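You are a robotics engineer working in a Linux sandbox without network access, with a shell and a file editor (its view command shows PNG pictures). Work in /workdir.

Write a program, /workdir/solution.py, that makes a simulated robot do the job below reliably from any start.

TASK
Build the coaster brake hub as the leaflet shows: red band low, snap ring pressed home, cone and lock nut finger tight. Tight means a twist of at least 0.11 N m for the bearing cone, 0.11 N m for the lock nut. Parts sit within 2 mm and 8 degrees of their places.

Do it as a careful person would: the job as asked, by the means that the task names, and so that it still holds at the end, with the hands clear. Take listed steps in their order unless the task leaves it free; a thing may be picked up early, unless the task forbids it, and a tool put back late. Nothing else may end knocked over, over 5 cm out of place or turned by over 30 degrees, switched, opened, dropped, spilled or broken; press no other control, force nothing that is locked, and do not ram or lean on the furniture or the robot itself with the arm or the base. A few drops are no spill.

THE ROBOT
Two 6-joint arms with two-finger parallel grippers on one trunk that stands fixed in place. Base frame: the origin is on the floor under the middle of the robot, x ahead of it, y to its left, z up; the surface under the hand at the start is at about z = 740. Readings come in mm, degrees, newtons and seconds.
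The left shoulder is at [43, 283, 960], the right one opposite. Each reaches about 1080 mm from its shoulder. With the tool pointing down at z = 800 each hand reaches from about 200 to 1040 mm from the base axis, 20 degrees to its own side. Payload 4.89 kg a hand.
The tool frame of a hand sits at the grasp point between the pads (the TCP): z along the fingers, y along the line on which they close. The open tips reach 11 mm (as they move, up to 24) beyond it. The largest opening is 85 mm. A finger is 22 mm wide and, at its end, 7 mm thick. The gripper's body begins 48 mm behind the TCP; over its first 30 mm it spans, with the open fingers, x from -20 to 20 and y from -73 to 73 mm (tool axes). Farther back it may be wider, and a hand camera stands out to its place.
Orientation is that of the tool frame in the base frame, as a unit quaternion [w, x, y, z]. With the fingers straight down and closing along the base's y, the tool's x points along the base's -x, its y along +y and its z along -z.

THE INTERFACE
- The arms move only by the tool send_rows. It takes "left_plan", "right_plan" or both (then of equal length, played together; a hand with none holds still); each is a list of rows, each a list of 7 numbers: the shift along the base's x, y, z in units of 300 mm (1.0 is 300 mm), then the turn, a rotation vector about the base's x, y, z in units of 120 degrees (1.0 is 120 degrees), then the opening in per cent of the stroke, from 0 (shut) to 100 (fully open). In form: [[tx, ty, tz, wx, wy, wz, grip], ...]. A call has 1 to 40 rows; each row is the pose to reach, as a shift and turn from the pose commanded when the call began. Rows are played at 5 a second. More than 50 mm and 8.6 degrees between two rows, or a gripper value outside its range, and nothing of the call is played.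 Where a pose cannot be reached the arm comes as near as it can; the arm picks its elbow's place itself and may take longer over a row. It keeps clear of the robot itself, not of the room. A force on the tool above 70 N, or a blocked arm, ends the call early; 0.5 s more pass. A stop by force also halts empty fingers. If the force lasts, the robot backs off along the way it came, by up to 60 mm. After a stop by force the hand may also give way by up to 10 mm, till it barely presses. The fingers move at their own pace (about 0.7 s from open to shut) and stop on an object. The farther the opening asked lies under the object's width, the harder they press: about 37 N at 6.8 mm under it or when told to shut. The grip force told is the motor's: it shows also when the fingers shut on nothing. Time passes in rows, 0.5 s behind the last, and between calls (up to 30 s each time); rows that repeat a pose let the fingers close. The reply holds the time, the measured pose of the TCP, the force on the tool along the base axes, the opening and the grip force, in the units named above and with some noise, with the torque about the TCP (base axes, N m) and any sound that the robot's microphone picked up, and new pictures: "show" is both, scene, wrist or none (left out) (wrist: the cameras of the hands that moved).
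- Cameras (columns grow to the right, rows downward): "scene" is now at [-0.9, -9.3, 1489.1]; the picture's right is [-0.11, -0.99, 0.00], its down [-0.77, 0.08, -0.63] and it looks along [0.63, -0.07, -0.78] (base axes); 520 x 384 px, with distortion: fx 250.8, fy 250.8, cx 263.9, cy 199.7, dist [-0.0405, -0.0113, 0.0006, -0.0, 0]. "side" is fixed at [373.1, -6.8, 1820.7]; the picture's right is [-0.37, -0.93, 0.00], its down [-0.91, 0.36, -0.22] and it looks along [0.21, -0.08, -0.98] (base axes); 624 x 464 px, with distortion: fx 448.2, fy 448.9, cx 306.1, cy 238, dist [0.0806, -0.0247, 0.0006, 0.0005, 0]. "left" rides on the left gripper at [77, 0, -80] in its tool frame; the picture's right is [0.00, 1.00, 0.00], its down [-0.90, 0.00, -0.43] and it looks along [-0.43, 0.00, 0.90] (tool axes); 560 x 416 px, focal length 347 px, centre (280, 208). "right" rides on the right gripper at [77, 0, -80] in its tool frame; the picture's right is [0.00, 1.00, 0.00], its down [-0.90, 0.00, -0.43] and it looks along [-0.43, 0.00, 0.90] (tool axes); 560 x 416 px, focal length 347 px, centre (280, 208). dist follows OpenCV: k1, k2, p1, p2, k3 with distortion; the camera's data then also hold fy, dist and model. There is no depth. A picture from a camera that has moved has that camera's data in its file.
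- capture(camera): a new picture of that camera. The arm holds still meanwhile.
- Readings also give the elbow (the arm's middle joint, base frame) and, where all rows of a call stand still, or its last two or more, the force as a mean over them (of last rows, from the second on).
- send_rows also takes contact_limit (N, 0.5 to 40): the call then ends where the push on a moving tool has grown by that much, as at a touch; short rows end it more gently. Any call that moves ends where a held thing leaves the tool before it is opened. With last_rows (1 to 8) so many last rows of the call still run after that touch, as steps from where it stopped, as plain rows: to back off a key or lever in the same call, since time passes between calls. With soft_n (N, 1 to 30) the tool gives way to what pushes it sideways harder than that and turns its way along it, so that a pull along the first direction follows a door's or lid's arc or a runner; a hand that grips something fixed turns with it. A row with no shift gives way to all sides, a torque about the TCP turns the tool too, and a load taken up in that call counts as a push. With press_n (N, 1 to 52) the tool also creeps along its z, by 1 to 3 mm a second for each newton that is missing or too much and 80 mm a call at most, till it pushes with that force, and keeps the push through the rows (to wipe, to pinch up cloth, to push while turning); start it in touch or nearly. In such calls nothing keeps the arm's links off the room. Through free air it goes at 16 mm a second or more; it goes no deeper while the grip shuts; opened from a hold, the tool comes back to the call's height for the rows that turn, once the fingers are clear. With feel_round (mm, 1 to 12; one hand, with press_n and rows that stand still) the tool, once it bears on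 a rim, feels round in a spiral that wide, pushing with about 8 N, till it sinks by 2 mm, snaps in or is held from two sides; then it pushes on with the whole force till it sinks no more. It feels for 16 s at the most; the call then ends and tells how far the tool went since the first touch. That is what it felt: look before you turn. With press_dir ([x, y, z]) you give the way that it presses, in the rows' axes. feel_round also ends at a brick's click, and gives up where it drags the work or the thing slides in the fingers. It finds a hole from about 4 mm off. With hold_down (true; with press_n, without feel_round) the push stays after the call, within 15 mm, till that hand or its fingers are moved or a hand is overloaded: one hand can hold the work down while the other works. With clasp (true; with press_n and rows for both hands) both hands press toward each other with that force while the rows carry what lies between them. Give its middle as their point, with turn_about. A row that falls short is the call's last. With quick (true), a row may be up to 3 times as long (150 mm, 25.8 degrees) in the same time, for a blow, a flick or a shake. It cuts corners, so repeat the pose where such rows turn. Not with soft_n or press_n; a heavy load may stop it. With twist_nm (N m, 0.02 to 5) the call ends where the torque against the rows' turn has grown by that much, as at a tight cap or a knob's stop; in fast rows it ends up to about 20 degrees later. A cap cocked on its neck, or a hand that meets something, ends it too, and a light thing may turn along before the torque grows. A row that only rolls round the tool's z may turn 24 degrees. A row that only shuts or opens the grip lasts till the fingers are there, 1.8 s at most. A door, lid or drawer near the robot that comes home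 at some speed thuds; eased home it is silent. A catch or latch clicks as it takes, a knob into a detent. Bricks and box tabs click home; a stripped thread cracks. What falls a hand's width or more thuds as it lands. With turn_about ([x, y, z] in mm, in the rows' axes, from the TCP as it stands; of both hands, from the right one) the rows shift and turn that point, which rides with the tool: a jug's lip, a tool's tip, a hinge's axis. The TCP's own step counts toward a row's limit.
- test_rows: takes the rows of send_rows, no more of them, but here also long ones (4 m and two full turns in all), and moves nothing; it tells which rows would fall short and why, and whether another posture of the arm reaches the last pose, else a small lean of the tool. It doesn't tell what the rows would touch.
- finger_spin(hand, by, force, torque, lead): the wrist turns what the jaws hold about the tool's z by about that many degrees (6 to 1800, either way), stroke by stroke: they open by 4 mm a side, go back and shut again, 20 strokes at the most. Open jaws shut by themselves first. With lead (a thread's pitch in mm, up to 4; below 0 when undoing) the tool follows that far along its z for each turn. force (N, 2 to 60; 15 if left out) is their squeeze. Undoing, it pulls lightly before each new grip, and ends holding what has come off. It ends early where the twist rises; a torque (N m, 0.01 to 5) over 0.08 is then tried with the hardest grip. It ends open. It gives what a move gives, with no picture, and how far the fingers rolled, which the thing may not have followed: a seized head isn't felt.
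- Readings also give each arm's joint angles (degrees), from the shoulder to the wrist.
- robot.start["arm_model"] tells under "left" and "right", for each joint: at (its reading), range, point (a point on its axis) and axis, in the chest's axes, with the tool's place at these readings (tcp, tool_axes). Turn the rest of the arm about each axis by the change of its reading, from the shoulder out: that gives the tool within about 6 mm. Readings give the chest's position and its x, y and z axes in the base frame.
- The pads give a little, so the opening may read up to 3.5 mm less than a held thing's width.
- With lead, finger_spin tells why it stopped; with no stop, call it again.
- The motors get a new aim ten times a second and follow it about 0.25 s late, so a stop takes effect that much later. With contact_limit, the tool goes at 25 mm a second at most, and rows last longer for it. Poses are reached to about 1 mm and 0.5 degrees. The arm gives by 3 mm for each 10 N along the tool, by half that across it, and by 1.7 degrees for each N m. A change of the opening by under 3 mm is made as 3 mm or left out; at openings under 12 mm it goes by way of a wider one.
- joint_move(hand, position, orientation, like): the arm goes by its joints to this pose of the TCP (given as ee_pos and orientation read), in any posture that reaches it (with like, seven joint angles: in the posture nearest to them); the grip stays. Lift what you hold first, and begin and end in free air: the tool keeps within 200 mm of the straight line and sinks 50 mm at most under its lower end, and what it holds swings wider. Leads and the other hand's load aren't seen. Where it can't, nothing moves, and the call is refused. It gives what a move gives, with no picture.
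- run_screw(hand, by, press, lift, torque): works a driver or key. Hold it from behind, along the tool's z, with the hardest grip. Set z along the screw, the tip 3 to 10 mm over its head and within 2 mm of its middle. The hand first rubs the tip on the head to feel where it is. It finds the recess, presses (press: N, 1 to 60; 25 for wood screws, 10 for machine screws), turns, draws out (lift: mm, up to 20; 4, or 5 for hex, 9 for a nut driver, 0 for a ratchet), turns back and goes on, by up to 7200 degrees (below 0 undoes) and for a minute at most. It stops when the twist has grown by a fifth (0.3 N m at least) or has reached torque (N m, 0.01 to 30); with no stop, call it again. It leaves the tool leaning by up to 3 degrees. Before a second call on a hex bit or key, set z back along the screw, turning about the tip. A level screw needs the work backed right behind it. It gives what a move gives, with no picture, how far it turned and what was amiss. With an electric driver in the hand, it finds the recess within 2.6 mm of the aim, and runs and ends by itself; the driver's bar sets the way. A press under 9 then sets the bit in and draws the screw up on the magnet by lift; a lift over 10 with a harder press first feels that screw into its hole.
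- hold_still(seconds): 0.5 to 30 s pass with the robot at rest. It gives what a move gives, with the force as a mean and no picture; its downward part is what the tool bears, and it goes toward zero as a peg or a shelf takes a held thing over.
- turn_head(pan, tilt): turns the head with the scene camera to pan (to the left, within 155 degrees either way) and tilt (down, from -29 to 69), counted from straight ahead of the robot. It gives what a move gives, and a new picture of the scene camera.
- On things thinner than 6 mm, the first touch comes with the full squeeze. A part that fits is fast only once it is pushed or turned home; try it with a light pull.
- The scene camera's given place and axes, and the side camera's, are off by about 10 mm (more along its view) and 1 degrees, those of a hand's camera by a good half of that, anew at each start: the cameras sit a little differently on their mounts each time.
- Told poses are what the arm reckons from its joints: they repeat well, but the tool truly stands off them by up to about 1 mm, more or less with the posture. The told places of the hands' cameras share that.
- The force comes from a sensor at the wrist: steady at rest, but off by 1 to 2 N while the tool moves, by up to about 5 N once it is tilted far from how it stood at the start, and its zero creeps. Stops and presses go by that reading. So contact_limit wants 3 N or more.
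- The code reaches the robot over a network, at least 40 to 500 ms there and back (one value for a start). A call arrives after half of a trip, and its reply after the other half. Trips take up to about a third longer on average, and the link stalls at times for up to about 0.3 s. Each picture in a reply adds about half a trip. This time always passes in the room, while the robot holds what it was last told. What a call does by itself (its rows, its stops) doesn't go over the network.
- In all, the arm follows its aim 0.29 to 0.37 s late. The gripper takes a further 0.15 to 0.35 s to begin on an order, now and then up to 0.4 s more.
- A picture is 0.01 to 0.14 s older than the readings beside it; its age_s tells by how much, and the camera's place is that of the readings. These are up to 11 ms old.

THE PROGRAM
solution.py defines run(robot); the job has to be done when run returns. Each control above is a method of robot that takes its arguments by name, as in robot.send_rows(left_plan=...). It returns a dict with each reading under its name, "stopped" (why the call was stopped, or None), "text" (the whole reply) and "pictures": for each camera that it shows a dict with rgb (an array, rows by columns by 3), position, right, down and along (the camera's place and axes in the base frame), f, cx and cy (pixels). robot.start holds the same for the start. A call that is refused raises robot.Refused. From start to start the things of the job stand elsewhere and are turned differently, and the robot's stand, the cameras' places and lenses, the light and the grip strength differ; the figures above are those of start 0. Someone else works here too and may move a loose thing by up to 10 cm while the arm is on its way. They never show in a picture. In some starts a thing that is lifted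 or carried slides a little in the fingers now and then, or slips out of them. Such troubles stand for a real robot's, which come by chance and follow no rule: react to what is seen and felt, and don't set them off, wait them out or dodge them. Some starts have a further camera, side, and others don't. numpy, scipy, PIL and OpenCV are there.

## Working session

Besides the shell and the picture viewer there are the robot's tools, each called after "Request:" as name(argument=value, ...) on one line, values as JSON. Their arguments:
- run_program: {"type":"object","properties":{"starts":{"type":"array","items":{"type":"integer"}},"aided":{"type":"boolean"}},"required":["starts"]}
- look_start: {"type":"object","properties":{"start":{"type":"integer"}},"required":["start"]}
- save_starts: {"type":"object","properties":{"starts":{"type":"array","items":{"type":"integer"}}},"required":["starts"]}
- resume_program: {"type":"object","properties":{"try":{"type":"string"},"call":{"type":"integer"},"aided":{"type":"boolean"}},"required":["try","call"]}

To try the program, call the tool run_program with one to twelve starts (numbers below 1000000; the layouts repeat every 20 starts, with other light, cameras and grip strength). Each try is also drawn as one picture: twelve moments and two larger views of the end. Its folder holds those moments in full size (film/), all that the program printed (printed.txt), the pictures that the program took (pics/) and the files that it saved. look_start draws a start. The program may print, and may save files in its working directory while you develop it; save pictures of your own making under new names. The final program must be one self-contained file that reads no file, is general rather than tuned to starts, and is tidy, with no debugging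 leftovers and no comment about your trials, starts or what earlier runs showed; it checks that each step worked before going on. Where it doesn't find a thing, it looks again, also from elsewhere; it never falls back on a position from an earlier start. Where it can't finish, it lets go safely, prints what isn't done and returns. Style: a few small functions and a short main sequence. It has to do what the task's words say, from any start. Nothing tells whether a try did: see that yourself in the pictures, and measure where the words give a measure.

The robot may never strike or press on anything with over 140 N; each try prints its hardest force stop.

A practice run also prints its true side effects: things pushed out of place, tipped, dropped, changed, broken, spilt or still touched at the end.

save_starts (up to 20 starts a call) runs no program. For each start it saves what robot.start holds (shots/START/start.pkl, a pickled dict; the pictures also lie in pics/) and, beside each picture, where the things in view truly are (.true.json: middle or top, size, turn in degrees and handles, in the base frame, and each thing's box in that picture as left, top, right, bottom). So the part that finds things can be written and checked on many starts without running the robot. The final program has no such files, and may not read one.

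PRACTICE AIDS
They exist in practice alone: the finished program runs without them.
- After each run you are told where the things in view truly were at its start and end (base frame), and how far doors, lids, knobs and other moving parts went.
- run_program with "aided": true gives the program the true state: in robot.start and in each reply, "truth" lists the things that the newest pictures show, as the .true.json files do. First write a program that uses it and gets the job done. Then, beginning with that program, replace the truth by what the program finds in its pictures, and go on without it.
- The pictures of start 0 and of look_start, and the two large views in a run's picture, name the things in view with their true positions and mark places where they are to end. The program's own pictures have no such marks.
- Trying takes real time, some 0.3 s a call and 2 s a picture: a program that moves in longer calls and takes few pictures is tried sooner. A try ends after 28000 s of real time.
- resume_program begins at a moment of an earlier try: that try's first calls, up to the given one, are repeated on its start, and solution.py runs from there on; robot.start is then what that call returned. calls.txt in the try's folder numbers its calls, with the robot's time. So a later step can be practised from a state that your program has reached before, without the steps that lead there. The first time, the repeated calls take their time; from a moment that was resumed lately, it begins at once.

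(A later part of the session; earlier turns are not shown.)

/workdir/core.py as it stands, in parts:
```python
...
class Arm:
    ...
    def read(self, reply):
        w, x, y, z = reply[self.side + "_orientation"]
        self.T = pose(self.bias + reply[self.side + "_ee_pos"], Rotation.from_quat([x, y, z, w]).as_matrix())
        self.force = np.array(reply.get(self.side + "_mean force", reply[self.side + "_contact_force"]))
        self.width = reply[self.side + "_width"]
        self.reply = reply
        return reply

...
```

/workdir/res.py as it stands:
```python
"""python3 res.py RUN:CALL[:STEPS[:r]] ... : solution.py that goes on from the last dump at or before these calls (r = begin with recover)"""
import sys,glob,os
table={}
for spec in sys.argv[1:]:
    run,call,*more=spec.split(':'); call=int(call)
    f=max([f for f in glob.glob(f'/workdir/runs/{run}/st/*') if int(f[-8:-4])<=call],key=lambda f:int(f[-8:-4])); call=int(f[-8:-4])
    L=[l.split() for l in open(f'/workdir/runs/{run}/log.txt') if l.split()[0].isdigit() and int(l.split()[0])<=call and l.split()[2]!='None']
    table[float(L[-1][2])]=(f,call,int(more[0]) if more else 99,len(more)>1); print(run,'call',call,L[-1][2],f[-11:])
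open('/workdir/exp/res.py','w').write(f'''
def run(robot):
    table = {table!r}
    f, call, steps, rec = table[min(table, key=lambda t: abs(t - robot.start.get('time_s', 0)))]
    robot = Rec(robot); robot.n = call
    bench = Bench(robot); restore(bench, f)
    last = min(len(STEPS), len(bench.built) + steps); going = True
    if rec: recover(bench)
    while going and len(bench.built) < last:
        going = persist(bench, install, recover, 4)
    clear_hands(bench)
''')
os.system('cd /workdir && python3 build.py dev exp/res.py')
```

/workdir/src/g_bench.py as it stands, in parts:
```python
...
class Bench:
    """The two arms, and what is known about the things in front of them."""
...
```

```bash
cd /workdir && ls && cat exp/res.py && cat build.py && wc -l src/*.py
```

```text
ba0.py
build.py
cal0_right.npy
core.py
core_old.py
dev.py
e1.py
e10.py
e2.py
e3.py
e4.py
e5.py
e6.py
e7.py
e8.py
e9.py
ed.py
exp
fake.py
geo.py
lib0.py
mem.sh
mont.py
off.py
pics
pk.py
prof.py
res.py
res.sh
runs
shots
show.py
solution.py
src
src_024
src_026
src_033
src_043
src_047
start0
t1.py
t10.py
t11.py
t12.py
t13.py
t14.py
t15.py
t16.py
t17.py
t18.py
t19.py
t2.py
t20.py
t21.py
t22.py
t23.py
t24.py
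t25.py
t26.py
t27.py
t28.py
t29.py
t3.py
t30.py
t31.py
t32.py
t33.py
t34.py
t35.py
t36.py
t37.py
t38.py
t4.py
t5.py
t6.py
t7.py
t8.py
t9.py
tr.sh
v

def run(robot):
    table = {584.6: ('/workdir/runs/049_start52/st/06_0279.pkl', 279, 1, False)}
    f, call, steps, rec = table[min(table, key=lambda t: abs(t - robot.start.get('time_s', 0)))]
    robot = Rec(robot); robot.n = call
    bench = Bench(robot); restore(bench, f)
    shell = next(p for p in bench.loose if p.kind == 'hub shell')
    bench.inspect(shell); shell.reverse()
    for k in range(2):
        shell = next(p for p in bench.loose if p.kind == 'hub shell')
        if k: bench.inspect(shell); shell.reverse()
        bench.rearrange(shell); note('HARNESS turned', k)
    shell = next(p for p in bench.loose if p.kind == 'hub shell')
    shell.reverse(); bench.inspect(shell); note('HARNESS sees tilt', angle(shell.T[:3, 2], Z)); shell.reverse()
    keep, bench.inspect = bench.inspect, lambda part: None
    try: install(bench)
    except Failed as e: note('HARNESS', e)
    bench.inspect = keep
    del bench.inspect
    recover(bench)
    last = 8; going = True
    while going and len(bench.built) < last:
        going = persist(bench, install, recover, 5)
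    clear_hands(bench); return
    last = min(len(STEPS), len(bench.built) + steps); going = True
    if rec: recover(bench)
    while going and len(bench.built) < last:
        going = persist(bench, install, recover, 4)
    clear_hands(bench)
"""python3 build.py -> final (lines ending in #dev dropped); build.py dev [extra.py] -> with logging"""
import sys,glob
src=''.join(open(f).read() for f in sorted(glob.glob('/workdir/src/*.py'))).rstrip()+'\n'
open('/workdir/core.py','w').write(src+open('/workdir/dev.py').read())
if len(sys.argv)>1: src+=open('/workdir/dev.py').read()+''.join(open(f).read() for f in sys.argv[2:])
else: src=''.join(l for l in src.splitlines(True) if not l.rstrip().endswith('#dev'))
open('/workdir/solution.py','w').write(src)
compile(src,'solution.py','exec')
  199 src/a_geometry.py
   88 src/b_kit.py
  257 src/c_arm.py
  190 src/d_vision.py
  292 src/e_find.py
  123 src/f_plan.py
  330 src/g_bench.py
  379 src/h_job.py
 1858 total
```

```bash
cd /workdir && cat src/h_job.py
```

```text
# ---------------------------------------------------------------- building

def over_axle(bench, arm, goal, outward=0.0):
    """Carries the part over the axle and measures it. Returns the tool pose that has it upright at the goal."""
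    arm.travel(shifted(goal @ inv(arm.held.T), (AXLE_TOP + 12 - goal[2, 3]) * Z + outward * goal[:3, 0]), bench.bodies())
    bench.see_held(arm)
    tool = goal @ inv(arm.held.T)
    if arm.room([shifted(tool, 1.5 * Z)], bench.bodies(), arm.width)[0] < -1:
        raise Failed("the %s has slid too far in the fingers" % arm.held.kind)
    return tool


def sink_in(arm, tool, height):
    """Lowers the held part to a height, feeling for the way in wherever it is held up."""
    for spin in (0, 3.5, -3.5, 0):
        if arm.sink(height) < 3:
            return
        arm.wiggle(turn(spin * Z, (tool @ arm.held.T)[:3, 3]) @ tool)
    if arm.sink(height) > 3:
        raise Failed("the %s does not go down" % arm.held.kind)


def slide_on(bench, arm, step, goal):
    """For a part that the fingers follow down the axle; it is lined up again where its tight fit begins."""
    tool = over_axle(bench, arm, goal)
    arm.go(shifted(tool, (AXLE_TOP + 4 - goal[2, 3]) * Z), 10)
    for height in (step.mouth, -1) if step.mouth else (-1,):
        arm.settle(tool)
        sink_in(arm, tool, tool[2, 3] + height)


def drop_in(bench, arm, step, goal):
    """For a ring that the fingers cannot follow to its seat: it is let go just inside the fit."""
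    tool = over_axle(bench, arm, goal)
    arm.go(shifted(tool, (AXLE_TOP + 4 - goal[2, 3]) * Z), 10)
    sink_in(arm, tool, tool[2, 3] + step.mouth)
    arm.settle(tool)
    if arm.sink(tool[2, 3] - 0.7, 0.7, 4) > 1.1:
        arm.wiggle(tool)


def lay_on(bench, arm, step, goal):
    """A shoe goes down beside the brake cone, then in against it."""
    outward = goal[:3, 0]
    tool = over_axle(bench, arm, goal, 6)
    arm.go(shifted(tool, 6 * outward + 25 * Z), 20)
    arm.go(shifted(tool, 2 * outward + 14 * Z), 4)
    arm.settle(shifted(tool, 2 * outward))
    arm.sink(tool[2, 3] + 2)
    arm.line(shifted(arm.aim, -4 * outward), 0.7, contact_limit=4)
    note('   in', bool(arm.reply['stopped']), (arm.T - tool)[:3, 3], arm.force)  #dev
    if abs(arm.sink(tool[2, 3] - 2, 0.7, 5) - 2) > 2:
        raise Failed("the %s does not sit down" % step.kind)


def check_shoes(bench):
    """The shoes stand loose until the shell is over them. If one has been knocked off, the job goes back to it."""
    middle, along = apply(bench.fixture.T, 58 * Z), heading(bench.fixture.T[:3, 0])
    views = bench.look(bench.nearer_arm(middle), middle, 2, 160, (10, 25), along + np.array([-15, 15, 165, 195]))
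    shares = {part: copper_share(part, views, bench.bodies()) for part in bench.built if part.kind == "brake shoe"}
    note('  shoes', np.array([*shares.values()]))  #dev
    if min(shares.values()) < 0.35:
        bench.loose += [part for part in bench.built if part.kind == "clutch cone"]
        bench.built = [part for part in bench.built if part.kind != "clutch cone" and shares.get(part, 1) >= 0.35]
        raise Failed("a brake shoe has been knocked off")


def pinch_shoes(bench):
    """Nudges the two shoes together, without squeezing them. Returns the arm that did it."""
    middle, width = bench.fixture.T @ pose((0, 0, 57)), 2 * SHAPES["brake shoe"].high[0]
    poses = np.array([middle @ hand_pose((0, 0, 0), yaw, pitch) @ pose((-4 * np.sign(pitch), 0, 5 - tip_reach(width)))
                      for pitch in (28, -28, 40, -40) for yaw in (0, 180, 15, 195, -15, 165)])
    order = np.arange(len(poses))
    merits = [rate(arm, poses, bench.bodies(), width + 5, width + 5, 3) - order // 12 - (order % 6 > 1) / 2 for arm in bench.arms]
    arm, tool = bench.arms[np.max(merits, 1).argmax()], poses[np.max(merits, 0).argmax()]
    note('  pinch', arm.side, np.max(merits), np.max(merits, 0).argmax())  #dev
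    bench.park(but=arm)
    arm.grip(width + 13)
    arm.travel(shifted(tool, 30 * Z), bench.bodies())
    if arm.sink(tool[2, 3]) > 2:
        raise Failed("the fingers meet something beside the shoes")
    arm.settle(tool)
    arm.grip(width)
    note('  pinched', arm.width, arm.force, arm.reply[arm.side + '_grip_force'])  #dev
    arm.grip(width + 13)
    arm.rise(60)
    return arm


def close_shoes(bench):
    """Brings the shoes in so that the shell can pass over them. That may lift the clutch cone, which is then coaxed back."""
    check_shoes(bench)
    clutch = bench.built[-1]
    for _ in range(3):
        arm = pinch_shoes(bench)
        lifted = (touch_top(bench, arm, clutch, 20) - arm.T)[2, 3] < -1.6
        if lifted:
            tamp(bench, arm, clutch, 20, 1.6)
        arm.rise(8, 5)
        arm.grip(32)
        arm.rise(70)
        if not lifted:
            return
    raise Failed("the clutch cone does not stay down between the shoes")


def find_notches(bench):
    """Measures how the driver is turned, which the sprocket's tabs have to match."""
    driver = next(part for part in bench.built if part.kind == "driver")
    views = bench.look(bench.nearer_arm(driver.middle), driver.middle + 20 * Z, 3, 150, (-20, -5, 10))
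    fit_spin(driver, views, bench.bodies(but=driver), range(0, 120, 3))


def astride(bench, arm, part, height, width):
    """Brings the finger tips, pointing straight down, over the part. Returns the tool pose that has them at a height of it."""
    easy = -20 * arm.sign
    tool = hand_pose(part.T[:3, 3] + (height + tip_reach(width)) * Z, easy + wrap(heading(-arm.aim[:3, 0]) - easy, 60))
    if np.linalg.norm((arm.aim - tool)[:2, 3]) > 20:
        arm.travel(shifted(tool, (AXLE_TOP + 40 - tool[2, 3]) * Z), bench.bodies())
    arm.go(shifted(tool, max(arm.aim[2, 3] - tool[2, 3], 3) * Z), 10)
    return tool


def touch_top(bench, arm, part, width):
    """Sets the finger tips on top of the part. Returns the tool pose that they have there if the part is on its seat."""
    tool = astride(bench, arm, part, part.shape.high[2], width)
    arm.sink(tool[2, 3] + 10)
    arm.grip(width)
    arm.settle(tool)
    arm.sink(tool[2, 3] - 2.5, 0.45, 4)
    note('   top %.1f' % (arm.T - tool)[2, 3])  #dev
    return tool


def tamp(bench, arm, part, width=None, slack=1.3):
    """Feels whether a ring lies as low as it should, and coaxes it down with the finger tips if not. Returns as touch_top."""
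    tool = touch_top(bench, arm, part, width or 1.28 * part.shape.high[0])
    for _ in range(3):
        if arm.T[2, 3] > tool[2, 3] + slack and arm.wiggle(tool):
            arm.sink(tool[2, 3] - 2.5, 0.45, 4)
    if not -1.3 < arm.T[2, 3] - tool[2, 3] <= slack:
        raise Failed("the %s does not lie on its seat" % part.kind)
    return tool


def press_home(bench, arm, part):
    """Presses the snap ring down with the finger tips until it snaps."""
    tool = tamp(bench, arm, part, 36.5, 2.8)
    for force in (15, 30, 42, 52):
        arm.play([arm.aim] * 10, press_n=force)
        note('   press', force, (arm.T - tool)[:3, 3], arm.force, arm.width, 'heard' in arm.reply['text'])  #dev
        if "snap" in arm.reply["text"] or "click" in arm.reply["text"]:
            return
    arm.rise(20, 5)
    if (touch_top(bench, arm, part, 36.5) - arm.T)[2, 3] < -0.6:
        raise Failed("the snap ring does not snap")


def tighten(bench, arm, part):
    """Turns the part down its thread until two tries in a row meet the torque, and feels that it has reached its seat.
    One that lies on its seat and still turns freely has the wrong end down."""
    width, tight, free = GRIPS[part.kind][0].width, 0, 0
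    arm.grip(width + 12)
    while tight < 2 and free < 4:
        tool = astride(bench, arm, part, 3.2, width)
        if arm.sink(tool[2, 3], 2) > 2:
            raise Failed("the fingers meet something beside the %s" % part.kind)
        arm.settle(tool)
        reply = arm.spin(by=900, force=15, torque=0.2, lead=1.0)
        note('   spin', (arm.T - tool)[:3, 3], arm.width, reply['stopped'], [l for l in reply['text'].split('\n') if 'rolled' in l or 'heard' in l])  #dev
        if arm.width < width + 3:
            raise Failed("the %s is not between the fingers" % part.kind)
        tight, free = (tight + 1, free) if "torque asked" in str(reply["stopped"]) else (0, free + 1)
    arm.rise(16, 4)
    if abs((touch_top(bench, arm, part, 14) - arm.T)[2, 3]) > 1.4:
        raise Failed("the %s is not down on its seat" % part.kind)
    if not tight:
        part.reverse()
        bench.loose.append(part)
        raise Failed("the %s does not take the thread this way up" % part.kind)


class Step:
    """A part and the height of its seat over the table; how it is put on, how far above the seat it is let go, and how far
    above that its tight fit begins; what has to be done first, and what then."""

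    def __init__(self, kind, height, put=slide_on, above=0.0, mouth=0, first=None, then=None):
        self.kind, self.height, self.put, self.above, self.mouth, self.first, self.then = kind, height, put, above, mouth, first, then


STEPS = [
    Step("large dust cover", 34, mouth=13),
    Step("large ball ring", 38, mouth=9),
    Step("clutch spring", 56),
    Step("brake shoe", 45, lay_on),
    Step("brake shoe", 45, lay_on),
    Step("clutch cone", 67, mouth=7, first=check_shoes),
    Step("hub shell", 38.5, mouth=33, first=close_shoes),
    Step("large ball ring", 104, drop_in, 2.5, 5, then=tamp),
    Step("driver", 83.5),
    Step("small dust cover", 113, mouth=13),
    Step("hub sprocket", 116.3, mouth=10, first=find_notches),
    Step("snap ring", 119.5, drop_in, 2.3, 5, then=press_home),
    Step("small ball ring", 120.7, drop_in, 2.7, 4, then=tamp),
    Step("bearing cone", 126.5, above=5.5, then=tighten),
    Step("lock nut", 137.7, above=7.3, then=tighten),
]


def seats(bench, step):
    """The poses in which the part may end."""
    frame, yaws = bench.fixture.T, range(0, 360, 15)
    if step.kind == "brake shoe":
        taken = [part.T[:3, 0] @ frame[:3, 1] for part in bench.built if part.kind == step.kind]
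        yaws = [yaw for yaw in (90, -90) if all(yaw * side < 0 for side in taken)]
    if step.kind == "hub sprocket":
        driver = next(part for part in bench.built if part.kind == "driver")
        yaws = heading((inv(frame) @ driver.T)[:3, 0]) + np.array([0, 120, 240])
    return [frame @ pose(step.height * Z) @ turn(yaw * Z) for yaw in yaws]


def find_on_axle(bench, views, part):
    """Looks for the part on its seat and on the axle above it. Returns it as seen, or None."""
    others, trials = bench.bodies(but=part), []
    for lift, spin in itertools.product(np.arange(0, AXLE_TOP - part.T[2, 3], 4), PHASES.get(part.kind, [0])):
        if lift > 10 and max(trials[:3], key=lambda trial: trial[0])[0] > 0.45:
            break
        seen, free = Body(part.kind, shifted(part.T, lift * Z) @ turn(spin * Z)), 2 if lift else 0.7
        trials.append((fit(seen, views, freedom([1.5, 1.5, free], [2 * free, 2 * free, 4]), others) - 0.08 * bool(lift), seen))
    share, seen = max(trials, key=lambda trial: trial[0])
    note('  seated %.2f' % share, np.array([t[0] for t in trials[:5]]), seen.middle - part.middle, rotvec(seen.T @ inv(part.T)), true_state(bench, part))  #dev
    alike = [body for body in others if METALS.get(body.kind) == METALS.get(part.kind)]
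    note('    through %.2f' % shining_through(seen, views, others), np.array(evidence(seen, views, alike)))  #dev
    return seen if share - shining_through(seen, views, others) / 2 > 0.15 and not missing(seen, views, alike) else None


def near_seat(seen, seat, above=0.0):
    off = (seen.T - seat)[:3, 3]
    return np.hypot(*off[:2]) < 3 and -3 < off[2] < above + 3 and angle(seen.T[:3, 2], Z) < 7


def check_seated(bench, arm, part):
    """Looks whether the part is on its seat; in doubt, the other arm looks too."""
    bench.built.append(part)
    try:
        for arm in (arm, bench.arms[arm is bench.arms[0]]):
            views = bench.look(arm, part.middle, 2, 160, BAND_PITCHES if part.kind == "hub shell" else (-5, 10, 25))
            seen = find_on_axle(bench, views, part)
            if seen and near_seat(seen, part.T):
                return check_band(bench, seen, views) if part.kind == "hub shell" else None
    finally:
        bench.built.pop()
    raise Failed("the %s is not on its seat" % part.kind)


def check_band(bench, shell, views):
    """The red band has to be low. A shell that is the other way up is noted as such, to be taken off again."""
    low = band_share(shell, views)
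    shell.reverse()
    note('  band %.2f %.2f' % (low, band_share(shell, views)))  #dev
    if band_share(shell, views) > low + 0.1:
        bench.loose.append(shell)
        raise Failed("the red band is not low")


def put_on(bench, step):
    """Puts the step's part on the axle, unless it is there already. Returns the arm to go on with, and the seat."""
    for part in filter(bench.on_axle, bench.loose):
        seat = min(seats(bench, step), key=lambda seat: np.linalg.norm(seat - part.T))
        if part.kind == step.kind and near_seat(part, seat, step.above * (step.then is tighten)):
            bench.loose.remove(part)
            arm = bench.nearer_arm(part.middle)
            bench.park(but=arm)
            return arm, seat
    for part in [part for part in bench.loose if bench.on_axle(part) and part.kind != step.kind]:
        bench.rearrange(part)
    if step.first and (step.first is check_shoes or not any(map(bench.on_axle, bench.loose))):
        step.first(bench)
    goals = [shifted(seat, step.above * Z) for seat in seats(bench, step)]
    way = bench.fetch(step.kind, goals)
    step.put(bench, way.arm, step, way.goal)
    bench.let_go(way.arm)
    return way.arm, shifted(way.goal, -step.above * Z)


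def install(bench):
    """One try at the next step. Its end is felt with the finger tips where they go on working, and looked at elsewhere."""
    step = STEPS[len(bench.built)]
    dump(bench, '%02d' % len(bench.built)); note('STEP', len(bench.built), step.kind, 't=%.0f' % max(a.reply['time_s'] for a in bench.arms))  #dev
    arm, seat = put_on(bench, step)
    part = Body(step.kind, seat)
    if step.then:
        step.then(bench, arm, part)
        arm.rise(8, 5)
        arm.grip(arm.width + 8)
        arm.rise(40)
    else:
        check_seated(bench, arm, part)
    bench.built.append(part)
    for arm in bench.arms:
        arm.tried = []


def free_hands(bench):
    """Puts down what a hand still holds, and lifts the hands."""
    for arm in bench.arms:
        arm.play([arm.aim] * 3)
        if arm.holds():
            bench.put_aside(arm)
        arm.held = None
        if arm.aim[2, 3] < 1000:
            arm.grip(arm.width + 6)
            arm.rise(45, 6)


def recover(bench):
    """Frees the hands and finds everything anew, also a part that has stayed on the axle."""
    step = STEPS[len(bench.built)]
    free_hands(bench)
    bench.loose = [part for part in bench.loose if not bench.on_axle(part) or part.kind != step.kind or part.T[2, 2] < -0.9]
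    column = Body("column", bench.fixture.T, Shape((step.height, AXLE_TOP - TABLE + 10, SHAPES[step.kind].high[0]), spacing=8))
    bench.furniture.append(column)
    try:
        far = bench.overview(bench.arms[0]) + bench.overview(bench.arms[1])
        bench.take_stock(far)
        if step.kind not in bench.lacking():
            return
        near = bench.look(bench.nearer_arm(column.middle), column.middle, 3, 190, (-5, 10, 25))
    finally:
        bench.furniture.pop()
    for seat in seats(bench, step)[:2 if step.kind == "brake shoe" else 1]:
        seen = step.kind in bench.lacking() and find_on_axle(bench, near, Body(step.kind, seat))
        if seen:
            if seen.kind == "hub sprocket":
                fit_spin(seen, near, bench.bodies(), SPINS[seen.kind])
            bench.loose.append(seen)
    if step.kind in bench.lacking():
        bench.look_closer(step.kind, far + near)


def clear_hands(bench):
    free_hands(bench)
    bench.park()


def let_all_go(bench):
    """The last resort for a part that cannot be put aside: it is lowered until it bears on something, and let go there."""
    for arm in bench.arms:
        if arm.holds():
            arm.sink(TABLE + 15, 2, 5)
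            bench.let_go(arm)


def persist(bench, job, repair, tries):
    """Tries a job, with the repair before each further try, until it has worked. Returns whether it has."""
    for attempt in range(tries):
        try:
            if attempt:
                repair(bench)
            job(bench)
            return True
        except (Failed, ValueError) as trouble:
            print("Trouble: %s." % trouble)
            note("TROUBLE", trouble)  #dev
            if isinstance(trouble, ValueError): import traceback; note(traceback.format_exc())  #dev
    return False


def run(robot):
    robot = Rec(robot)  #dev
    bench = Bench(robot)
    going = persist(bench, Bench.survey, free_hands, 3)
    for _ in range(2 * len(STEPS)):
        going = going and len(bench.built) < len(STEPS) and persist(bench, install, recover, 10)
    persist(bench, clear_hands, let_all_go, 3)
    left = [step.kind for step in STEPS[len(bench.built):]]
    print("Not done: %s." % ", ".join(left) if left else "The hub is built.")
```

```bash
cd /workdir && python3 - <<'E'
s=open('exp/res.py').read()
s=s.replace("keep, bench.inspect = bench.inspect, lambda part: None","keep, Bench.inspect = Bench.inspect, lambda self, part: None")
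s=s.replace("    bench.inspect = keep\n    del bench.inspect\n","    Bench.inspect = keep\n")
open('exp/res.py','w').write(s)
E
python3 build.py dev exp/res.py && cat src/g_bench.py
```

```text
# ---------------------------------------------------------------- looking and fetching

# Hand poses from which an arm sees its side of the table: x, y, yaw (both mirrored for the right arm) and pitch.
OVERVIEW = [(440, 430, 0, -10), (420, 120, 0, -12), (590, 50, 20, -12), (600, 230, 85, -5), (560, 300, -30, 20),
            (600, 330, -90, 0), (640, 490, -15, -15), (800, 420, 10, -15), (790, 230, -50, -5), (740, 80, 15, -8)]
BAND_PITCHES = (22, 34)  # from these the camera sees past the flange onto the shell's band
AXLE_TOP = TABLE + SHAPES["fixture"].high[2]


def view_pose(target, distance, yaw, pitch):
    """The hand pose that has the target a little above the middle of its picture."""
    T = hand_pose((0, 0, 0), yaw, pitch)
    camera = T @ CAMERA @ turn(4 * X)
    return shifted(T, target - distance * camera[:3, 2] - camera[:3, 3])


def at_rest(kind, T):
    """How a part ends up that is let go in a pose: one that leans stands up, and a shoe on its side rolls onto its back."""
    if abs(T[2, 2]) > 0.9:
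        return turn(rotvec(swing(T[:3, 2], T[2, 2] * Z)), T[:3, 3]) @ T
    roll = rotvec(swing(T[:3, 0], -Z)) * (kind == "brake shoe")
    return shifted(turn(roll, T[:3, 3]) @ T, np.cross(np.radians(roll), SHAPES[kind].high[0] * Z))


class Bench:
    """The two arms, and what is known about the things in front of them."""

    def __init__(self, robot):
        self.arms = [Arm(robot, side) for side in ("left", "right")]
        self.furniture, self.loose, self.built = [], [], []
        self.fixture = self.table = None

    def bodies(self, but=None):
        return [body for body in self.furniture + self.loose + self.built if body is not but]

    def park(self, but=None):
        for arm in self.arms:
            home = hand_pose((380, 560 * arm.sign, 1100), 0)
            if arm is not but and np.linalg.norm(arm.aim - home) > 5:
                arm.travel(home, self.bodies())

    def overview(self, arm):
        """Pictures of the arm's side of the table, from another height than the last time."""
        self.park(but=arm)
        views, height = [], next(arm.heights)
        for x, y, yaw, pitch in OVERVIEW:
            goal = hand_pose((x, y * arm.sign, height), yaw * arm.sign, pitch)
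            if arm.room([goal], self.bodies())[0] > 10:
                arm.travel(goal, self.bodies())
                if arm.opening < 85:
                    arm.grip(85)
                views.append(arm.photo())
        return views

    def look(self, arm, target, count=2, distance=190, pitches=(-25, -10, 5, 20), yaws=range(-120, 121, 30)):
        """Pictures of a place from directions that differ, with nothing in between."""
        self.park(but=arm)
        bodies, views = self.bodies(), []
        poses = [view_pose(target, distance + back, yaw, pitch) for back in (0, 35, 80) for pitch in pitches for yaw in yaws]
        gaps = np.minimum(arm.room(poses, bodies), arm.room(poses, bodies, 70))
        poses = [T for T, gap in zip(poses, gaps) if gap > 10 and T[2, 3] > 850]
        eyes = np.array([(T @ CAMERA)[:3, 3] for T in poses]).reshape(-1, 3)
        around = target + np.c_[polar(12, np.arange(0, 360, 60)), np.zeros(6)]
        others = [body for body in bodies if min(body.distance(target[None])[0], np.linalg.norm(body.middle - target)) > 12]
        hidden = np.array([sum(body.hides(around, eye).mean() for body in others) for eye in eyes])
        for _ in range(count):
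            spread = np.min([angle(eyes - target, view.eye - target) for view in views], 0) if views else -angle(eyes - target, Z) / 2
            effort = np.array([np.linalg.norm(rotvec(T @ inv(arm.aim))) for T in poses])
            merit = 1.5 * np.minimum(spread, 30) - effort / 6 - np.linalg.norm(eyes - target, axis=1) / 4 - 60 * hidden
            merit -= 50 * (bool(views) & (spread < 10))
            goal = next((poses[k] for k in np.argsort(-merit)[:8] if arm.route(poses[k], bodies)), None)
            if goal is None:
                raise Failed("the %s arm finds no place to look from" % arm.side)
            arm.travel(goal, bodies)
            views.append(arm.photo())
        return views

    def survey(self):
        """Calibrates the cameras, finds everything, and brings both arms to agree on where the axle is."""
        views = []
        for arm in self.arms:
            views.append(self.overview(arm))
            calibrate(arm, views[-1])
        self.table = find_table(views[0] + views[1])
        self.furniture, self.loose = find_furniture(views[0] + views[1], self.table), []
        self.fixture = self.furniture[2]
        self.take_stock(views[0] + views[1])
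        for arm, far in zip(self.arms[::-1], views[::-1]):
            near = self.look(arm, self.fixture.T[:3, 3] + 80 * Z, 5, 170, (-20, 0, 20))
            calibrate(arm, far + near)
            seen = Body("fixture", self.fixture.T)
            if fit(seen, near, freedom([3, 3, 3], [0, 0, 1]), self.loose) < 0.25:
                raise Failed("the axle is not to be seen clearly")
            off = (self.fixture.T - seen.T)[:3, 3] * [1, 1, 0]
            arm.bias, arm.aim, arm.T = arm.bias + off, shifted(arm.aim, off), shifted(arm.T, off)
            note(arm.side, 0, arm.mount); note('  fixture', seen.T[:3, 3], 'bias', arm.bias)  #dev

    def lacking(self):
        """The kinds of the parts that are neither built in nor known to lie somewhere, the largest first."""
        kinds = [step.kind for step in STEPS[len(self.built):]]
        for part in self.loose:
            kinds.remove(part.kind)
        return sorted(kinds, key=lambda kind: -SHAPES[kind].radius)

    def take_stock(self, views):
        """Finds the parts that are not built in yet: where they were last seen, on their seats, or anywhere."""
        self.loose = [part for part in self.loose if not missing(part, views, self.bodies(but=part))]
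        for board in self.furniture[:2]:
            for kind, seat, _ in SEATS[board.kind]:
                part = Body(kind, board.T @ pose(seat))
                if kind in self.lacking() and evidence(part, views, self.bodies())[1] > 0.25:
                    self.loose.append(part)
                note('  seat', kind, np.array(evidence(part, views, self.bodies(but=part))))  #dev
        for kind in self.lacking():
            part, merit = search(kind, views, self.bodies(), self.table)[0]
            if merit > 0.9:
                self.loose.append(part)
            note('  found', kind, '%.2f' % merit, *((part.middle, 'tilt %.0f' % angle(part.T[:3, 2], Z)) if part else ()))  #dev

    def look_closer(self, kind, views):
        """Goes to see the places where the views may show a part that has not been found."""
        for part, merit in search(kind, views, self.bodies(), self.table)[:3]:
            if merit > 0.3 and kind in self.lacking():
                seen, merit = recognise(kind, self.look(self.nearer_arm(part.middle), part.middle, 3), part.middle, self.bodies(), 14)
                note('  closer %.2f' % merit, part.middle, seen and seen.middle)  #dev
                if merit > 0.85:
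                    self.loose.append(seen)

    def on_axle(self, part):
        return np.linalg.norm((part.middle - self.fixture.T[:3, 3])[:2]) < 18

    def lose(self, part):
        self.loose.remove(part)
        raise Failed("the %s is no longer where it was" % part.kind)

    def nearer_arm(self, point):
        return self.arms[0] if point[1] > 30 else self.arms[1]

    def inspect(self, part):
        """Takes a close look at a part and its neighbours."""
        views = self.look(self.nearer_arm(part.middle), part.middle)
        if part.kind == "hub shell":
            views += self.look(self.nearer_arm(part.middle), part.middle, 1, pitches=BAND_PITCHES)
        found, merit = recognise(part.kind, views, part.middle, self.bodies(but=part), guess=part.T)
        if 0.4 < merit < 1.1:
            views += self.look(self.nearer_arm(found.middle), found.middle, 3, 220)
            found, merit = recognise(part.kind, views, found.middle, self.bodies(but=part), 24, part.T)
        found and note('  inspect %.2f' % merit, found.middle, found.middle - part.middle, 'tilt %.1f' % angle(found.T[:3, 2], Z), 'yaw %.0f' % heading(found.T[:3, 0]), ['%.2f/%d' % (m, angle(b.T[:3, 2], Z)) for b, m in found.alts[1:5]])  #dev
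        if merit < 0.85:
            self.lose(part)
        part.T = found.T
        if part.kind == "hub sprocket":
            fit_spin(part, views, self.bodies(but=part), SPINS[part.kind])
        for other in self.loose:
            if other is not part and np.linalg.norm(other.middle - part.middle) < 130 and missing(other, views, self.bodies(but=other)):
                self.lose(other)

    def free_spots(self, kind, near, least_x=370):
        """Places to put a part down: its free pedestals, or else places on the table or a board with much room around them."""
        spots = [apply(self.furniture[0].T, seat) for name, seat, _ in SEATS["ring board"] if name == kind]
        spots = [spot for spot in spots if all(part.distance(spot[None])[0] > 40 for part in self.loose)]
        if spots:
            return spots
        spots = ground(GRID[::13, ::13][(self.table[::13, ::13] > 70)], self.furniture)
        spots = spots[(spots[:, 0] > least_x) & (spots[:, 0] < 780) & (abs(spots[:, 1]) < 480)]
        rims = spots[:, None] + np.c_[polar(40, np.arange(0, 360, 30)), np.zeros(12)]
        spots = spots[(ground(rims, self.furniture)[..., 2] == spots[:, 2:]).all(1)]
        board = self.furniture[1]
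        room = np.min([body.distance(spots) for body in self.bodies(but=board)]
                      + [peg.distance(apply(inv(board.T), spots)) for peg in board.shape.layers[1:]], 0)
        merit, chosen = np.where(room > 35, np.minimum(room, 110) - np.linalg.norm(spots - near, axis=1) / 10, -999), []
        while len(chosen) < 4 and merit.max() > -999:
            chosen.append(spots[merit.argmax()])
            merit[np.linalg.norm(spots - chosen[-1], axis=1) < 90] = -999
        return chosen

    def placings(self, part, turns, least_x=370):
        """The poses in which a part, turned in one of the given ways, bears on a free spot."""
        return [shifted(T, spot - apply(T, part.shape.middle) * [1, 1, 0] - apply(T, part.shape.points)[:, 2].min() * Z)
                for spot in self.free_spots(part.kind, part.middle, least_x) for T in turns]

    def way_to_stand(self, part):
        """A way to stand a part up on a free spot or, failing that, to lay it down there so that this can be done next; or None."""
        spins = [turn(a * Z) for a in ((0, 180) if part.kind == "brake shoe" else range(0, 360, 15))]
        yaws = [turn(a * Z) for a in range(0, 360, 30)]
        if part.kind == "brake shoe" and part.T[2, 0] > 0.5:
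            lying = [yaw @ turn(90 * Y) @ turn(roll * Z) for yaw in yaws for roll in (-76, 76, -52, 52)]
        elif part.T[2, 2] < -0.5:
            lying = [yaw @ turn(90 * Y) @ spin for yaw in yaws[3:10] for spin in spins]
        else:
            lying = [yaw @ turn(-heading(part.T[:3, 2]) * Z) @ pose(axes=unspun(part)[:3, :3]) for yaw in yaws[5:8] if part.T[2, 2] < 0.7]
        leaning, lying = [yaw @ turn(13 * Y) @ spin for yaw in yaws for spin in spins], self.placings(part, lying, 520)
        for goals in (self.placings(part, yaws), self.placings(part, leaning), lying, [shifted(T, 4 * Z) for T in lying]):
            way = goals and plan(self.arms, part, goals, self.bodies(but=part))
            if way:
                return way
        return None

    def drag(self, part):
        """Draws a part into the open with the shut finger tips, pressing lightly on its top."""
        found = plan_drag(self.arms, part, self.bodies(but=part))
        if not found:
            raise Failed("the %s can be neither gripped nor moved" % part.kind)
        arm, tool, shift = found
        note('  drag', arm.side, tool[:3, 3], 'tilt %.0f yaw %.0f' % (angle(tool[:3, 2], -Z), heading(-tool[:3, 0])), shift)  #dev
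        self.park(but=arm)
        arm.grip(0)
        arm.tried.append(tool)
        arm.travel(shifted(tool, 30 * Z), self.bodies())
        if arm.sink(tool[2, 3] + 5) > 2:
            raise Failed("the fingers meet something above the %s" % part.kind)
        arm.sink(max(tool[2, 3] - 5, tool[2, 3] - 2 * (part.middle[2] - part.lowest) + 0.5), 0.7, 4)
        start = arm.T
        arm.line(shifted(arm.aim, shift), 3, press_n=4, press_dir=[0, 0, -1])
        note('  dragged', (arm.T - start)[:3, 3], arm.reply['stopped'])  #dev
        part.T = shifted(part.T, (arm.T - start)[:3, 3] * [1, 1, 0])
        arm.rise(40)

    def pick(self, part, way):
        arm, grasp, others = way.arm, way.grasp, self.bodies(but=part)
        note('  plan', arm.side, 'pitch', grasp.pitch, 'width', grasp.width, 'held', way.held[:3, 3], 'yaws %.0f %.0f' % (heading(-(way.start @ inv(way.held))[:3, 0]), heading(-(way.goal @ inv(way.held))[:3, 0])), 'tilts %.0f %.0f' % tuple(angle((T @ inv(way.held))[:3, 2], -Z) for T in (way.start, way.goal)), way.goal[:3, 3])  #dev
        self.park(but=arm)
        arm.grip(grasp.span + 9)
        arm.overhang, part.T = grasp.span - grasp.width, way.start
        arm.tried += [way.start @ inv(way.held), way.goal @ inv(way.held)]
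        arm.travel(shifted(part.T @ inv(way.held), 40 * Z), self.bodies())
        view = arm.photo()
        if fit(part, [view], freedom([0.7, 0.7, 0], [0, 0, 1]), others, (5, 3, 2, 1.5)) < 0.2 and missing(part, [view], others):
            arm.tried.pop()
            self.lose(part)
        note('  hover', (part.T - way.start)[:3, 3])  #dev
        goal = part.T @ inv(way.held)
        arm.go(shifted(goal, 25 * Z))
        if arm.sink(goal[2, 3] + 3) > 1.5 or arm.sink(goal[2, 3] - 0.2, 0.8, 5) > 1.7:
            raise Failed("the fingers meet something beside the %s" % part.kind)
        at = arm.T
        arm.grip(grasp.width - 8)
        note('  grip', arm.width, (at - goal)[:3, 3], arm.force)  #dev
        if abs(arm.width - grasp.width) > 3.5:
            raise Failed("the %s is not between the fingers" % part.kind)
        arm.held = Body(part.kind, inv(at) @ part.T)
        arm.held.T = shifted(arm.held.T, (way.held - arm.held.T)[1, 3] * Y)
        self.loose.remove(part)
        self.lift(arm, 40)

    def lift(self, arm, least):
        """Raises the held part: right off the axle if it is on that, else clear of what stands beside it."""
        part = Body(arm.held.kind, arm.aim @ arm.held.T)
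        if self.on_axle(part):
            least = max(AXLE_TOP + 12 - part.lowest, least)
        else:
            shift = way_out(arm, self.bodies())
            if shift.any():
                note('  way out', shift)  #dev
                arm.check(arm.play([shifted(arm.aim, s * shift + 2.5 * Z) for s in (0, 0, 0.3, 0.6, 1, 1)], contact_limit=25))
        arm.check(arm.line(shifted(arm.aim, least * Z), 5, contact_limit=25))

    def see_held(self, arm):
        """Measures how the part sits between the fingers now: as it was taken, unless it has clearly slid."""
        view = arm.photo()
        axes, start = view.tool[:3, :3], view.tool @ arm.held.T
        pivot, best = apply(view.tool, (tip_reach(arm.width) - 4) * Z), Body(arm.held.kind, start)
        top = fit(best, [view], freedom([1, 1, 0.15], [0.5, 0.5, 0.5]), (), (5, 3, 2, 1.5)) + 0.17
        first = top - 0.17; alt = 0  #dev
        toothed = arm.held.kind == "hub sprocket"
        for x, z, lean, spin in itertools.product((0, -3, 3), (0, 3, 6), (0, -9, 9), (0, -4, 4) if toothed else (0,)):
            part = Body(arm.held.kind, pose(axes @ [x, 0, z]) @ turn(lean * axes[:, 1], pivot) @ start @ turn(spin * Z))
            share = fit(part, [view], freedom([1, 0.5, 1], [2, 2, 2] if toothed else [0.3, 2, 0.3], axes))
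            alt = max(alt, share)  #dev
            if share > top:
                top, best = share, part
        note('  in hand %.2f (slid %.2f)' % (first, alt), (best.T - start)[:3, 3] @ axes, rotvec(best.T @ inv(start)) @ axes, 'width', arm.width, 'SLID' * int(alt > first + 0.17), true_held(arm, view, best))  #dev
        arm.held.T = inv(view.tool) @ best.T

    def let_go(self, arm):
        """Opens the fingers and draws them up."""
        arm.held = None
        arm.grip(arm.width + arm.overhang + 8)
        arm.rise(15, 4)
        arm.rise(25)

    def set_down(self, arm, goal):
        arm.travel(shifted(goal @ inv(arm.held.T), 25 * Z), self.bodies())
        self.see_held(arm)
        tool = goal @ inv(arm.held.T)
        arm.go(shifted(tool, 6 * Z), 10)
        arm.sink(tool[2, 3] - 2, 1, 4)
        self.loose.append(Body(arm.held.kind, at_rest(arm.held.kind, goal)))
        self.let_go(arm)

    def put_aside(self, arm):
        """Lifts the held part clear and puts it on a free spot, the way up that it is held."""
        self.lift(arm, 5)
        part = Body(arm.held.kind, arm.aim @ arm.held.T)
        goals = np.array(self.placings(part, [turn(a * Z) @ pose(axes=part.T[:3, :3]) for a in range(0, 360, 30)]))
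        if not len(goals):
            raise Failed("there is no room to put the %s down" % part.kind)
        tools = pose(2 * Z) @ goals @ inv(arm.held.T)
        merits = rate(arm, tools, self.bodies(), arm.width, arm.width + arm.overhang, 2)
        self.set_down(arm, goals[next((k for k in np.argsort(-merits)[:8] if arm.route(shifted(tools[k], 23 * Z), self.bodies())), 0)])

    def rearrange(self, part):
        """One move toward having the part stand upright in the open."""
        way = self.way_to_stand(part)
        if way:
            self.pick(part, way)
            self.set_down(way.arm, way.goal)
            del way.arm.tried[-2:]
        elif self.on_axle(part):
            raise Failed("the %s cannot be taken off the axle" % part.kind)
        else:
            self.drag(part)

    def fetch(self, kind, goals):
        """Takes up a part of that kind so that it can go to one of the goals, freeing it or standing it up first if need be."""
        for _ in range(7):
            parts = [part for part in self.loose if part.kind == kind]
            if not parts:
                raise Failed("no %s is to be seen" % kind)
            part = max(parts, key=lambda part: part.T[2, 2] + 3 * self.on_axle(part))
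            if not self.on_axle(part):
                self.inspect(part)
            way = plan(self.arms, part, goals, self.bodies(but=part), 45) if part.T[2, 2] > 0.9 else None
            if way:
                self.pick(part, way)
                return way
            self.rearrange(part)
        raise Failed("the %s does not stay upright" % kind)
```

Request:
resume_program(try="049_start52", call=279, aided=true)

```text
start 52: the program ran to its end; ended at 1095 s after 239 calls; force stops 0; side effects: none; picture: runs/054_start52/film.png
truly, at the start (base frame, mm): large dust cover middle [642.0, 144.0, 764.0], turned -85.0 degrees; large ball ring middle [635.0, 234.0, 765.0], turned -85.0 degrees; clutch spring middle [523.0, -84.0, 747.0], turned 65.0 degrees; brake shoe middle [589.0, -148.0, 753.0], turned 157.0 degrees; brake shoe middle [503.0, -173.0, 753.0], turned -149.0 degrees; clutch cone middle [501.0, -127.0, 752.0], turned 164.0 degrees; hub shell middle [706.0, -238.0, 787.0], turned 78.0 degrees; large ball ring middle [805.0, 243.0, 765.0], turned -85.0 degrees; driver middle [717.0, -10.0, 760.0], turned 157.0 degrees; small dust cover middle [717.0, 326.0, 763.0], turned -85.0 degrees; hub sprocket middle [737.0, 152.0, 765.0], turned -85.0 degrees; small ball ring middle [724.0, 241.0, 764.0], turned -85.0 degrees; snap ring middle [628.0, 319.0, 764.0], turned -85.0 degrees; bearing cone middle [597.0, -239.0, 757.0], turned -56.0 degrees; lock nut middle [575.0, -340.0, 762.0], turned -90.0 degrees; hub parts board middle [662.0, -275.0, 754.0], turned -90.0 degrees
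truly, at the end (base frame, mm): clutch cone middle [600.0, -60.0, 819.0], turned 179.0 degrees; hub shell middle [600.0, -59.0, 813.0], turned 107.0 degrees; large ball ring middle [600.0, -59.0, 847.0], turned -119.0 degrees; driver middle [717.0, -10.0, 760.0], turned 157.0 degrees; small dust cover middle [717.0, 326.0, 763.0], turned -85.0 degrees; hub sprocket middle [737.0, 152.0, 765.0], turned -85.0 degrees; small ball ring middle [724.0, 241.0, 764.0], turned -85.0 degrees; snap ring middle [628.0, 319.0, 764.0], turned -85.0 degrees; bearing cone middle [597.0, -239.0, 757.0], turned -56.0 degrees; lock nut middle [575.0, -340.0, 762.0], turned -90.0 degrees
```

```bash
cd /workdir && ls runs/054_start52 && cat runs/054_start52/printed.txt && cut -c1-220 runs/054_start52/notes.txt | tail -70
```

```text
calls.txt
film
film.png
log.txt
notes.txt
pics
pk
printed.txt
solution.py
st
[340]    settle 0.35 [-0.03 -0.08 10.07]
[341]    sink : the force on the tool change 1.8 [-0.9  0.7  0.1]
[341]    top -0.7
[344]   plan right pitch 0 width 47 held [ 0.    0.   82.97] yaws 1 15 tilts 0 0 [599.37 -59.71 778.5 ]
[347]   hover [-0.02 -0.23  0.  ]
[349]    sink  0.0 [-1.3  0.7 -0.6]
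[350]    sink  0.3 [-0.7  0.  -0.6]
[351]   grip 46.8 [-0.09  0.55  0.13] [-0.94 -0.41 -0.22]
[354]   in hand 0.44 (slid 0.45) [-0.45 -0.06  0.02] [ 0.17 -0.03 -0.  ] width 46.8  [(array([ 0.93, -0.35,  0.17]), 180)]
[357]    settle 0.5 [  0.33   0.36 120.78]
[358]    sink  -0.3 [-1.1 -0.4 -2.8]
[358]    settle 0.35 [ 0.13  0.26 32.68]
[359]    sink  2.8 [-0.8 -0.7  2.7]
[367]   seated 0.55 [0.55 0.47 0.47] [0.24 1.12 0.78] [-0.05  0.2  -0.27] [([600.0, -59.0, 815.0], 66.0, 180, [780.0, 850.0])]
[367]     through 0.10 [0.78 0.75]
[367]   band 0.00 0.41
[367] HARNESS the red band is not low
[414]   seat hub sprocket [ 0. -0.]
[414]   seat large dust cover [7. 0.]
[414]   seat small dust cover [ 0. -0.]
[414]   seat large ball ring [6.86 0.  ]
[414]   seat large ball ring [ 0. -0.]
[414]   seat small ball ring [ 0. -0.]
[414]   seat snap ring [0. 0.]
[414]   seat lock nut [0.   0.01]
[414] STEP 6 hub shell t=863
[414]   plan right pitch -135 width 43 held [-32.25   0.    -9.63] yaws -90 -30 tilts 45 45 [ 582.31 -482.5   768.96]
[417]   hover [ 0.21 -0.38  0.  ]
[419]    sink  0.4 [-2.1  0.7 -0.7]
[420]    sink  0.2 [-1.6  0.4 -0.7]
[421]   grip 43.6 [-0.44 -0.12 -0.05] [-2.25  0.48 -0.27]
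[424]   in hand 0.39 (slid 0.40) [-0.91  0.08 -0.87] [-0.05  0.09  0.05] width 43.6  [(array([ 0.58, -0.24,  0.74]), 90)]
[426]    sink  the force on the tool changed 2.2 [-1.6 -0.3 -3.1]
[435]   inspect 1.26 [ 556.61 -454.99  768.92] [ 4.61 10.01 -0.04] tilt 90.0 yaw -121 ['1.11/89', '0.79/89', '0.69/89', '0.48/92']
[435]   plan left pitch -42 width 43 held [-15.92   0.    41.13] yaws -31 30 tilts 48 42 [ 435. -231.  740.]
[439]   hover [-0.01  0.2   0.  ]
[441]    sink  -0.1 [-2.4  1.4 -0.1]
[442]    sink  0.4 [-1.8  1.1  0.2]
[443]   grip 43.9 [0.07 0.21 0.19] [-1.6   0.48  1.16]
[446]   in hand 0.64 (slid 0.68) [0.84 0.24 0.51] [ 0.05 -0.02  0.05] width 43.9  [(array([ 1.28, -0.03,  0.  ]), 1)]
[448]    sink  the force on the tool changed 1.9 [1.7 0.5 0.6]
[459]   inspect 1.48 [ 434.31 -230.88  775.  ] [-0.69  0.12  0.  ] tilt 0.0 yaw 28 ['1.45/0', '1.20/179', '1.03/0', '0.78/13']
[459]   plan right pitch 0 width 47 held [ 0.    0.   82.97] yaws 13 45 tilts 0 0 [599.37 -59.71 778.5 ]
[462]   hover [-0.04 -0.24  0.  ]
[464]    sink  0.4 [-1.2 -0.6  0. ]
[465]    sink  0.0 [-1.5 -0.2  0.1]
[466]   grip 46.8 [ 0.57 -0.18 -0.17] [-1.37 -0.61  0.33]
[469]   in hand 0.66 (slid 0.65) [-0.64 -0.25  0.01] [ 0.22  0.16 -0.  ] width 46.8  [(array([ 1.16, -0.53,  0.29]), 0)]
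[470]    settle 0.35 [ -0.2   -0.21 120.79]
[471]    sink  -0.1 [-0.9  0.3 -2.5]
[471]    settle 0.35 [ 0.1   0.09 32.89]
[472]    sink  0.9 [-1.2 -0.3 -0.6]
[480]   seated 0.71 [0.71 0.63 0.18] [ 0.09  0.66 -0.93] [-0.3   0.14 -0.31] [([600.0, -59.0, 813.0], 107.0, 0, [778.0, 848.0])]
[480]     through 0.15 [0.63 0.53]
[480]   band 0.51 0.00
[480] STEP 7 large ball ring t=1012
[485]   inspect 1.54 [804.19 243.31 765.  ] [0.34 0.4  0.  ] tilt 0.0 yaw -86 ['1.34/0', '1.01/0', '0.90/17', '0.86/28']
[485]   plan left pitch 0 width 40 held [ 0.    0.   25.55] yaws 4 -30 tilts 0 0 [599.37 -59.71 846.5 ]
[488]   hover [-0.1  -0.21  0.  ]
[490]    sink  0.1 [0.  0.4 0.3]
[491]    sink  -0.6 [-0.2  0.   0. ]
[492]   grip 40.0 [ 0.34  0.07 -0.85] [-0.1  -0.02  0.13]
[495]   in hand 0.68 (slid 0.69) [-0.03 -0.02 -0.  ] [0.   0.03 0.  ] width 40.0  [(array([ 0.71, -0.82,  0.16]), 0)]
[497]    sink  -0.4 [0.5 0.6 0.4]
[497]    settle 0.35 [-0.07  0.01  4.6 ]
[498]    sink  0.1 [0.1 0.4 0.1]
[503]    sink  0.2 [0.3 0.5 0.6]
[509]    settle 0.7 [-0.44  0.38 10.36]
[510]    sink  the force on the tool changed 2.4 [0.6 0.4 1. ]
[510]    top -0.1
```

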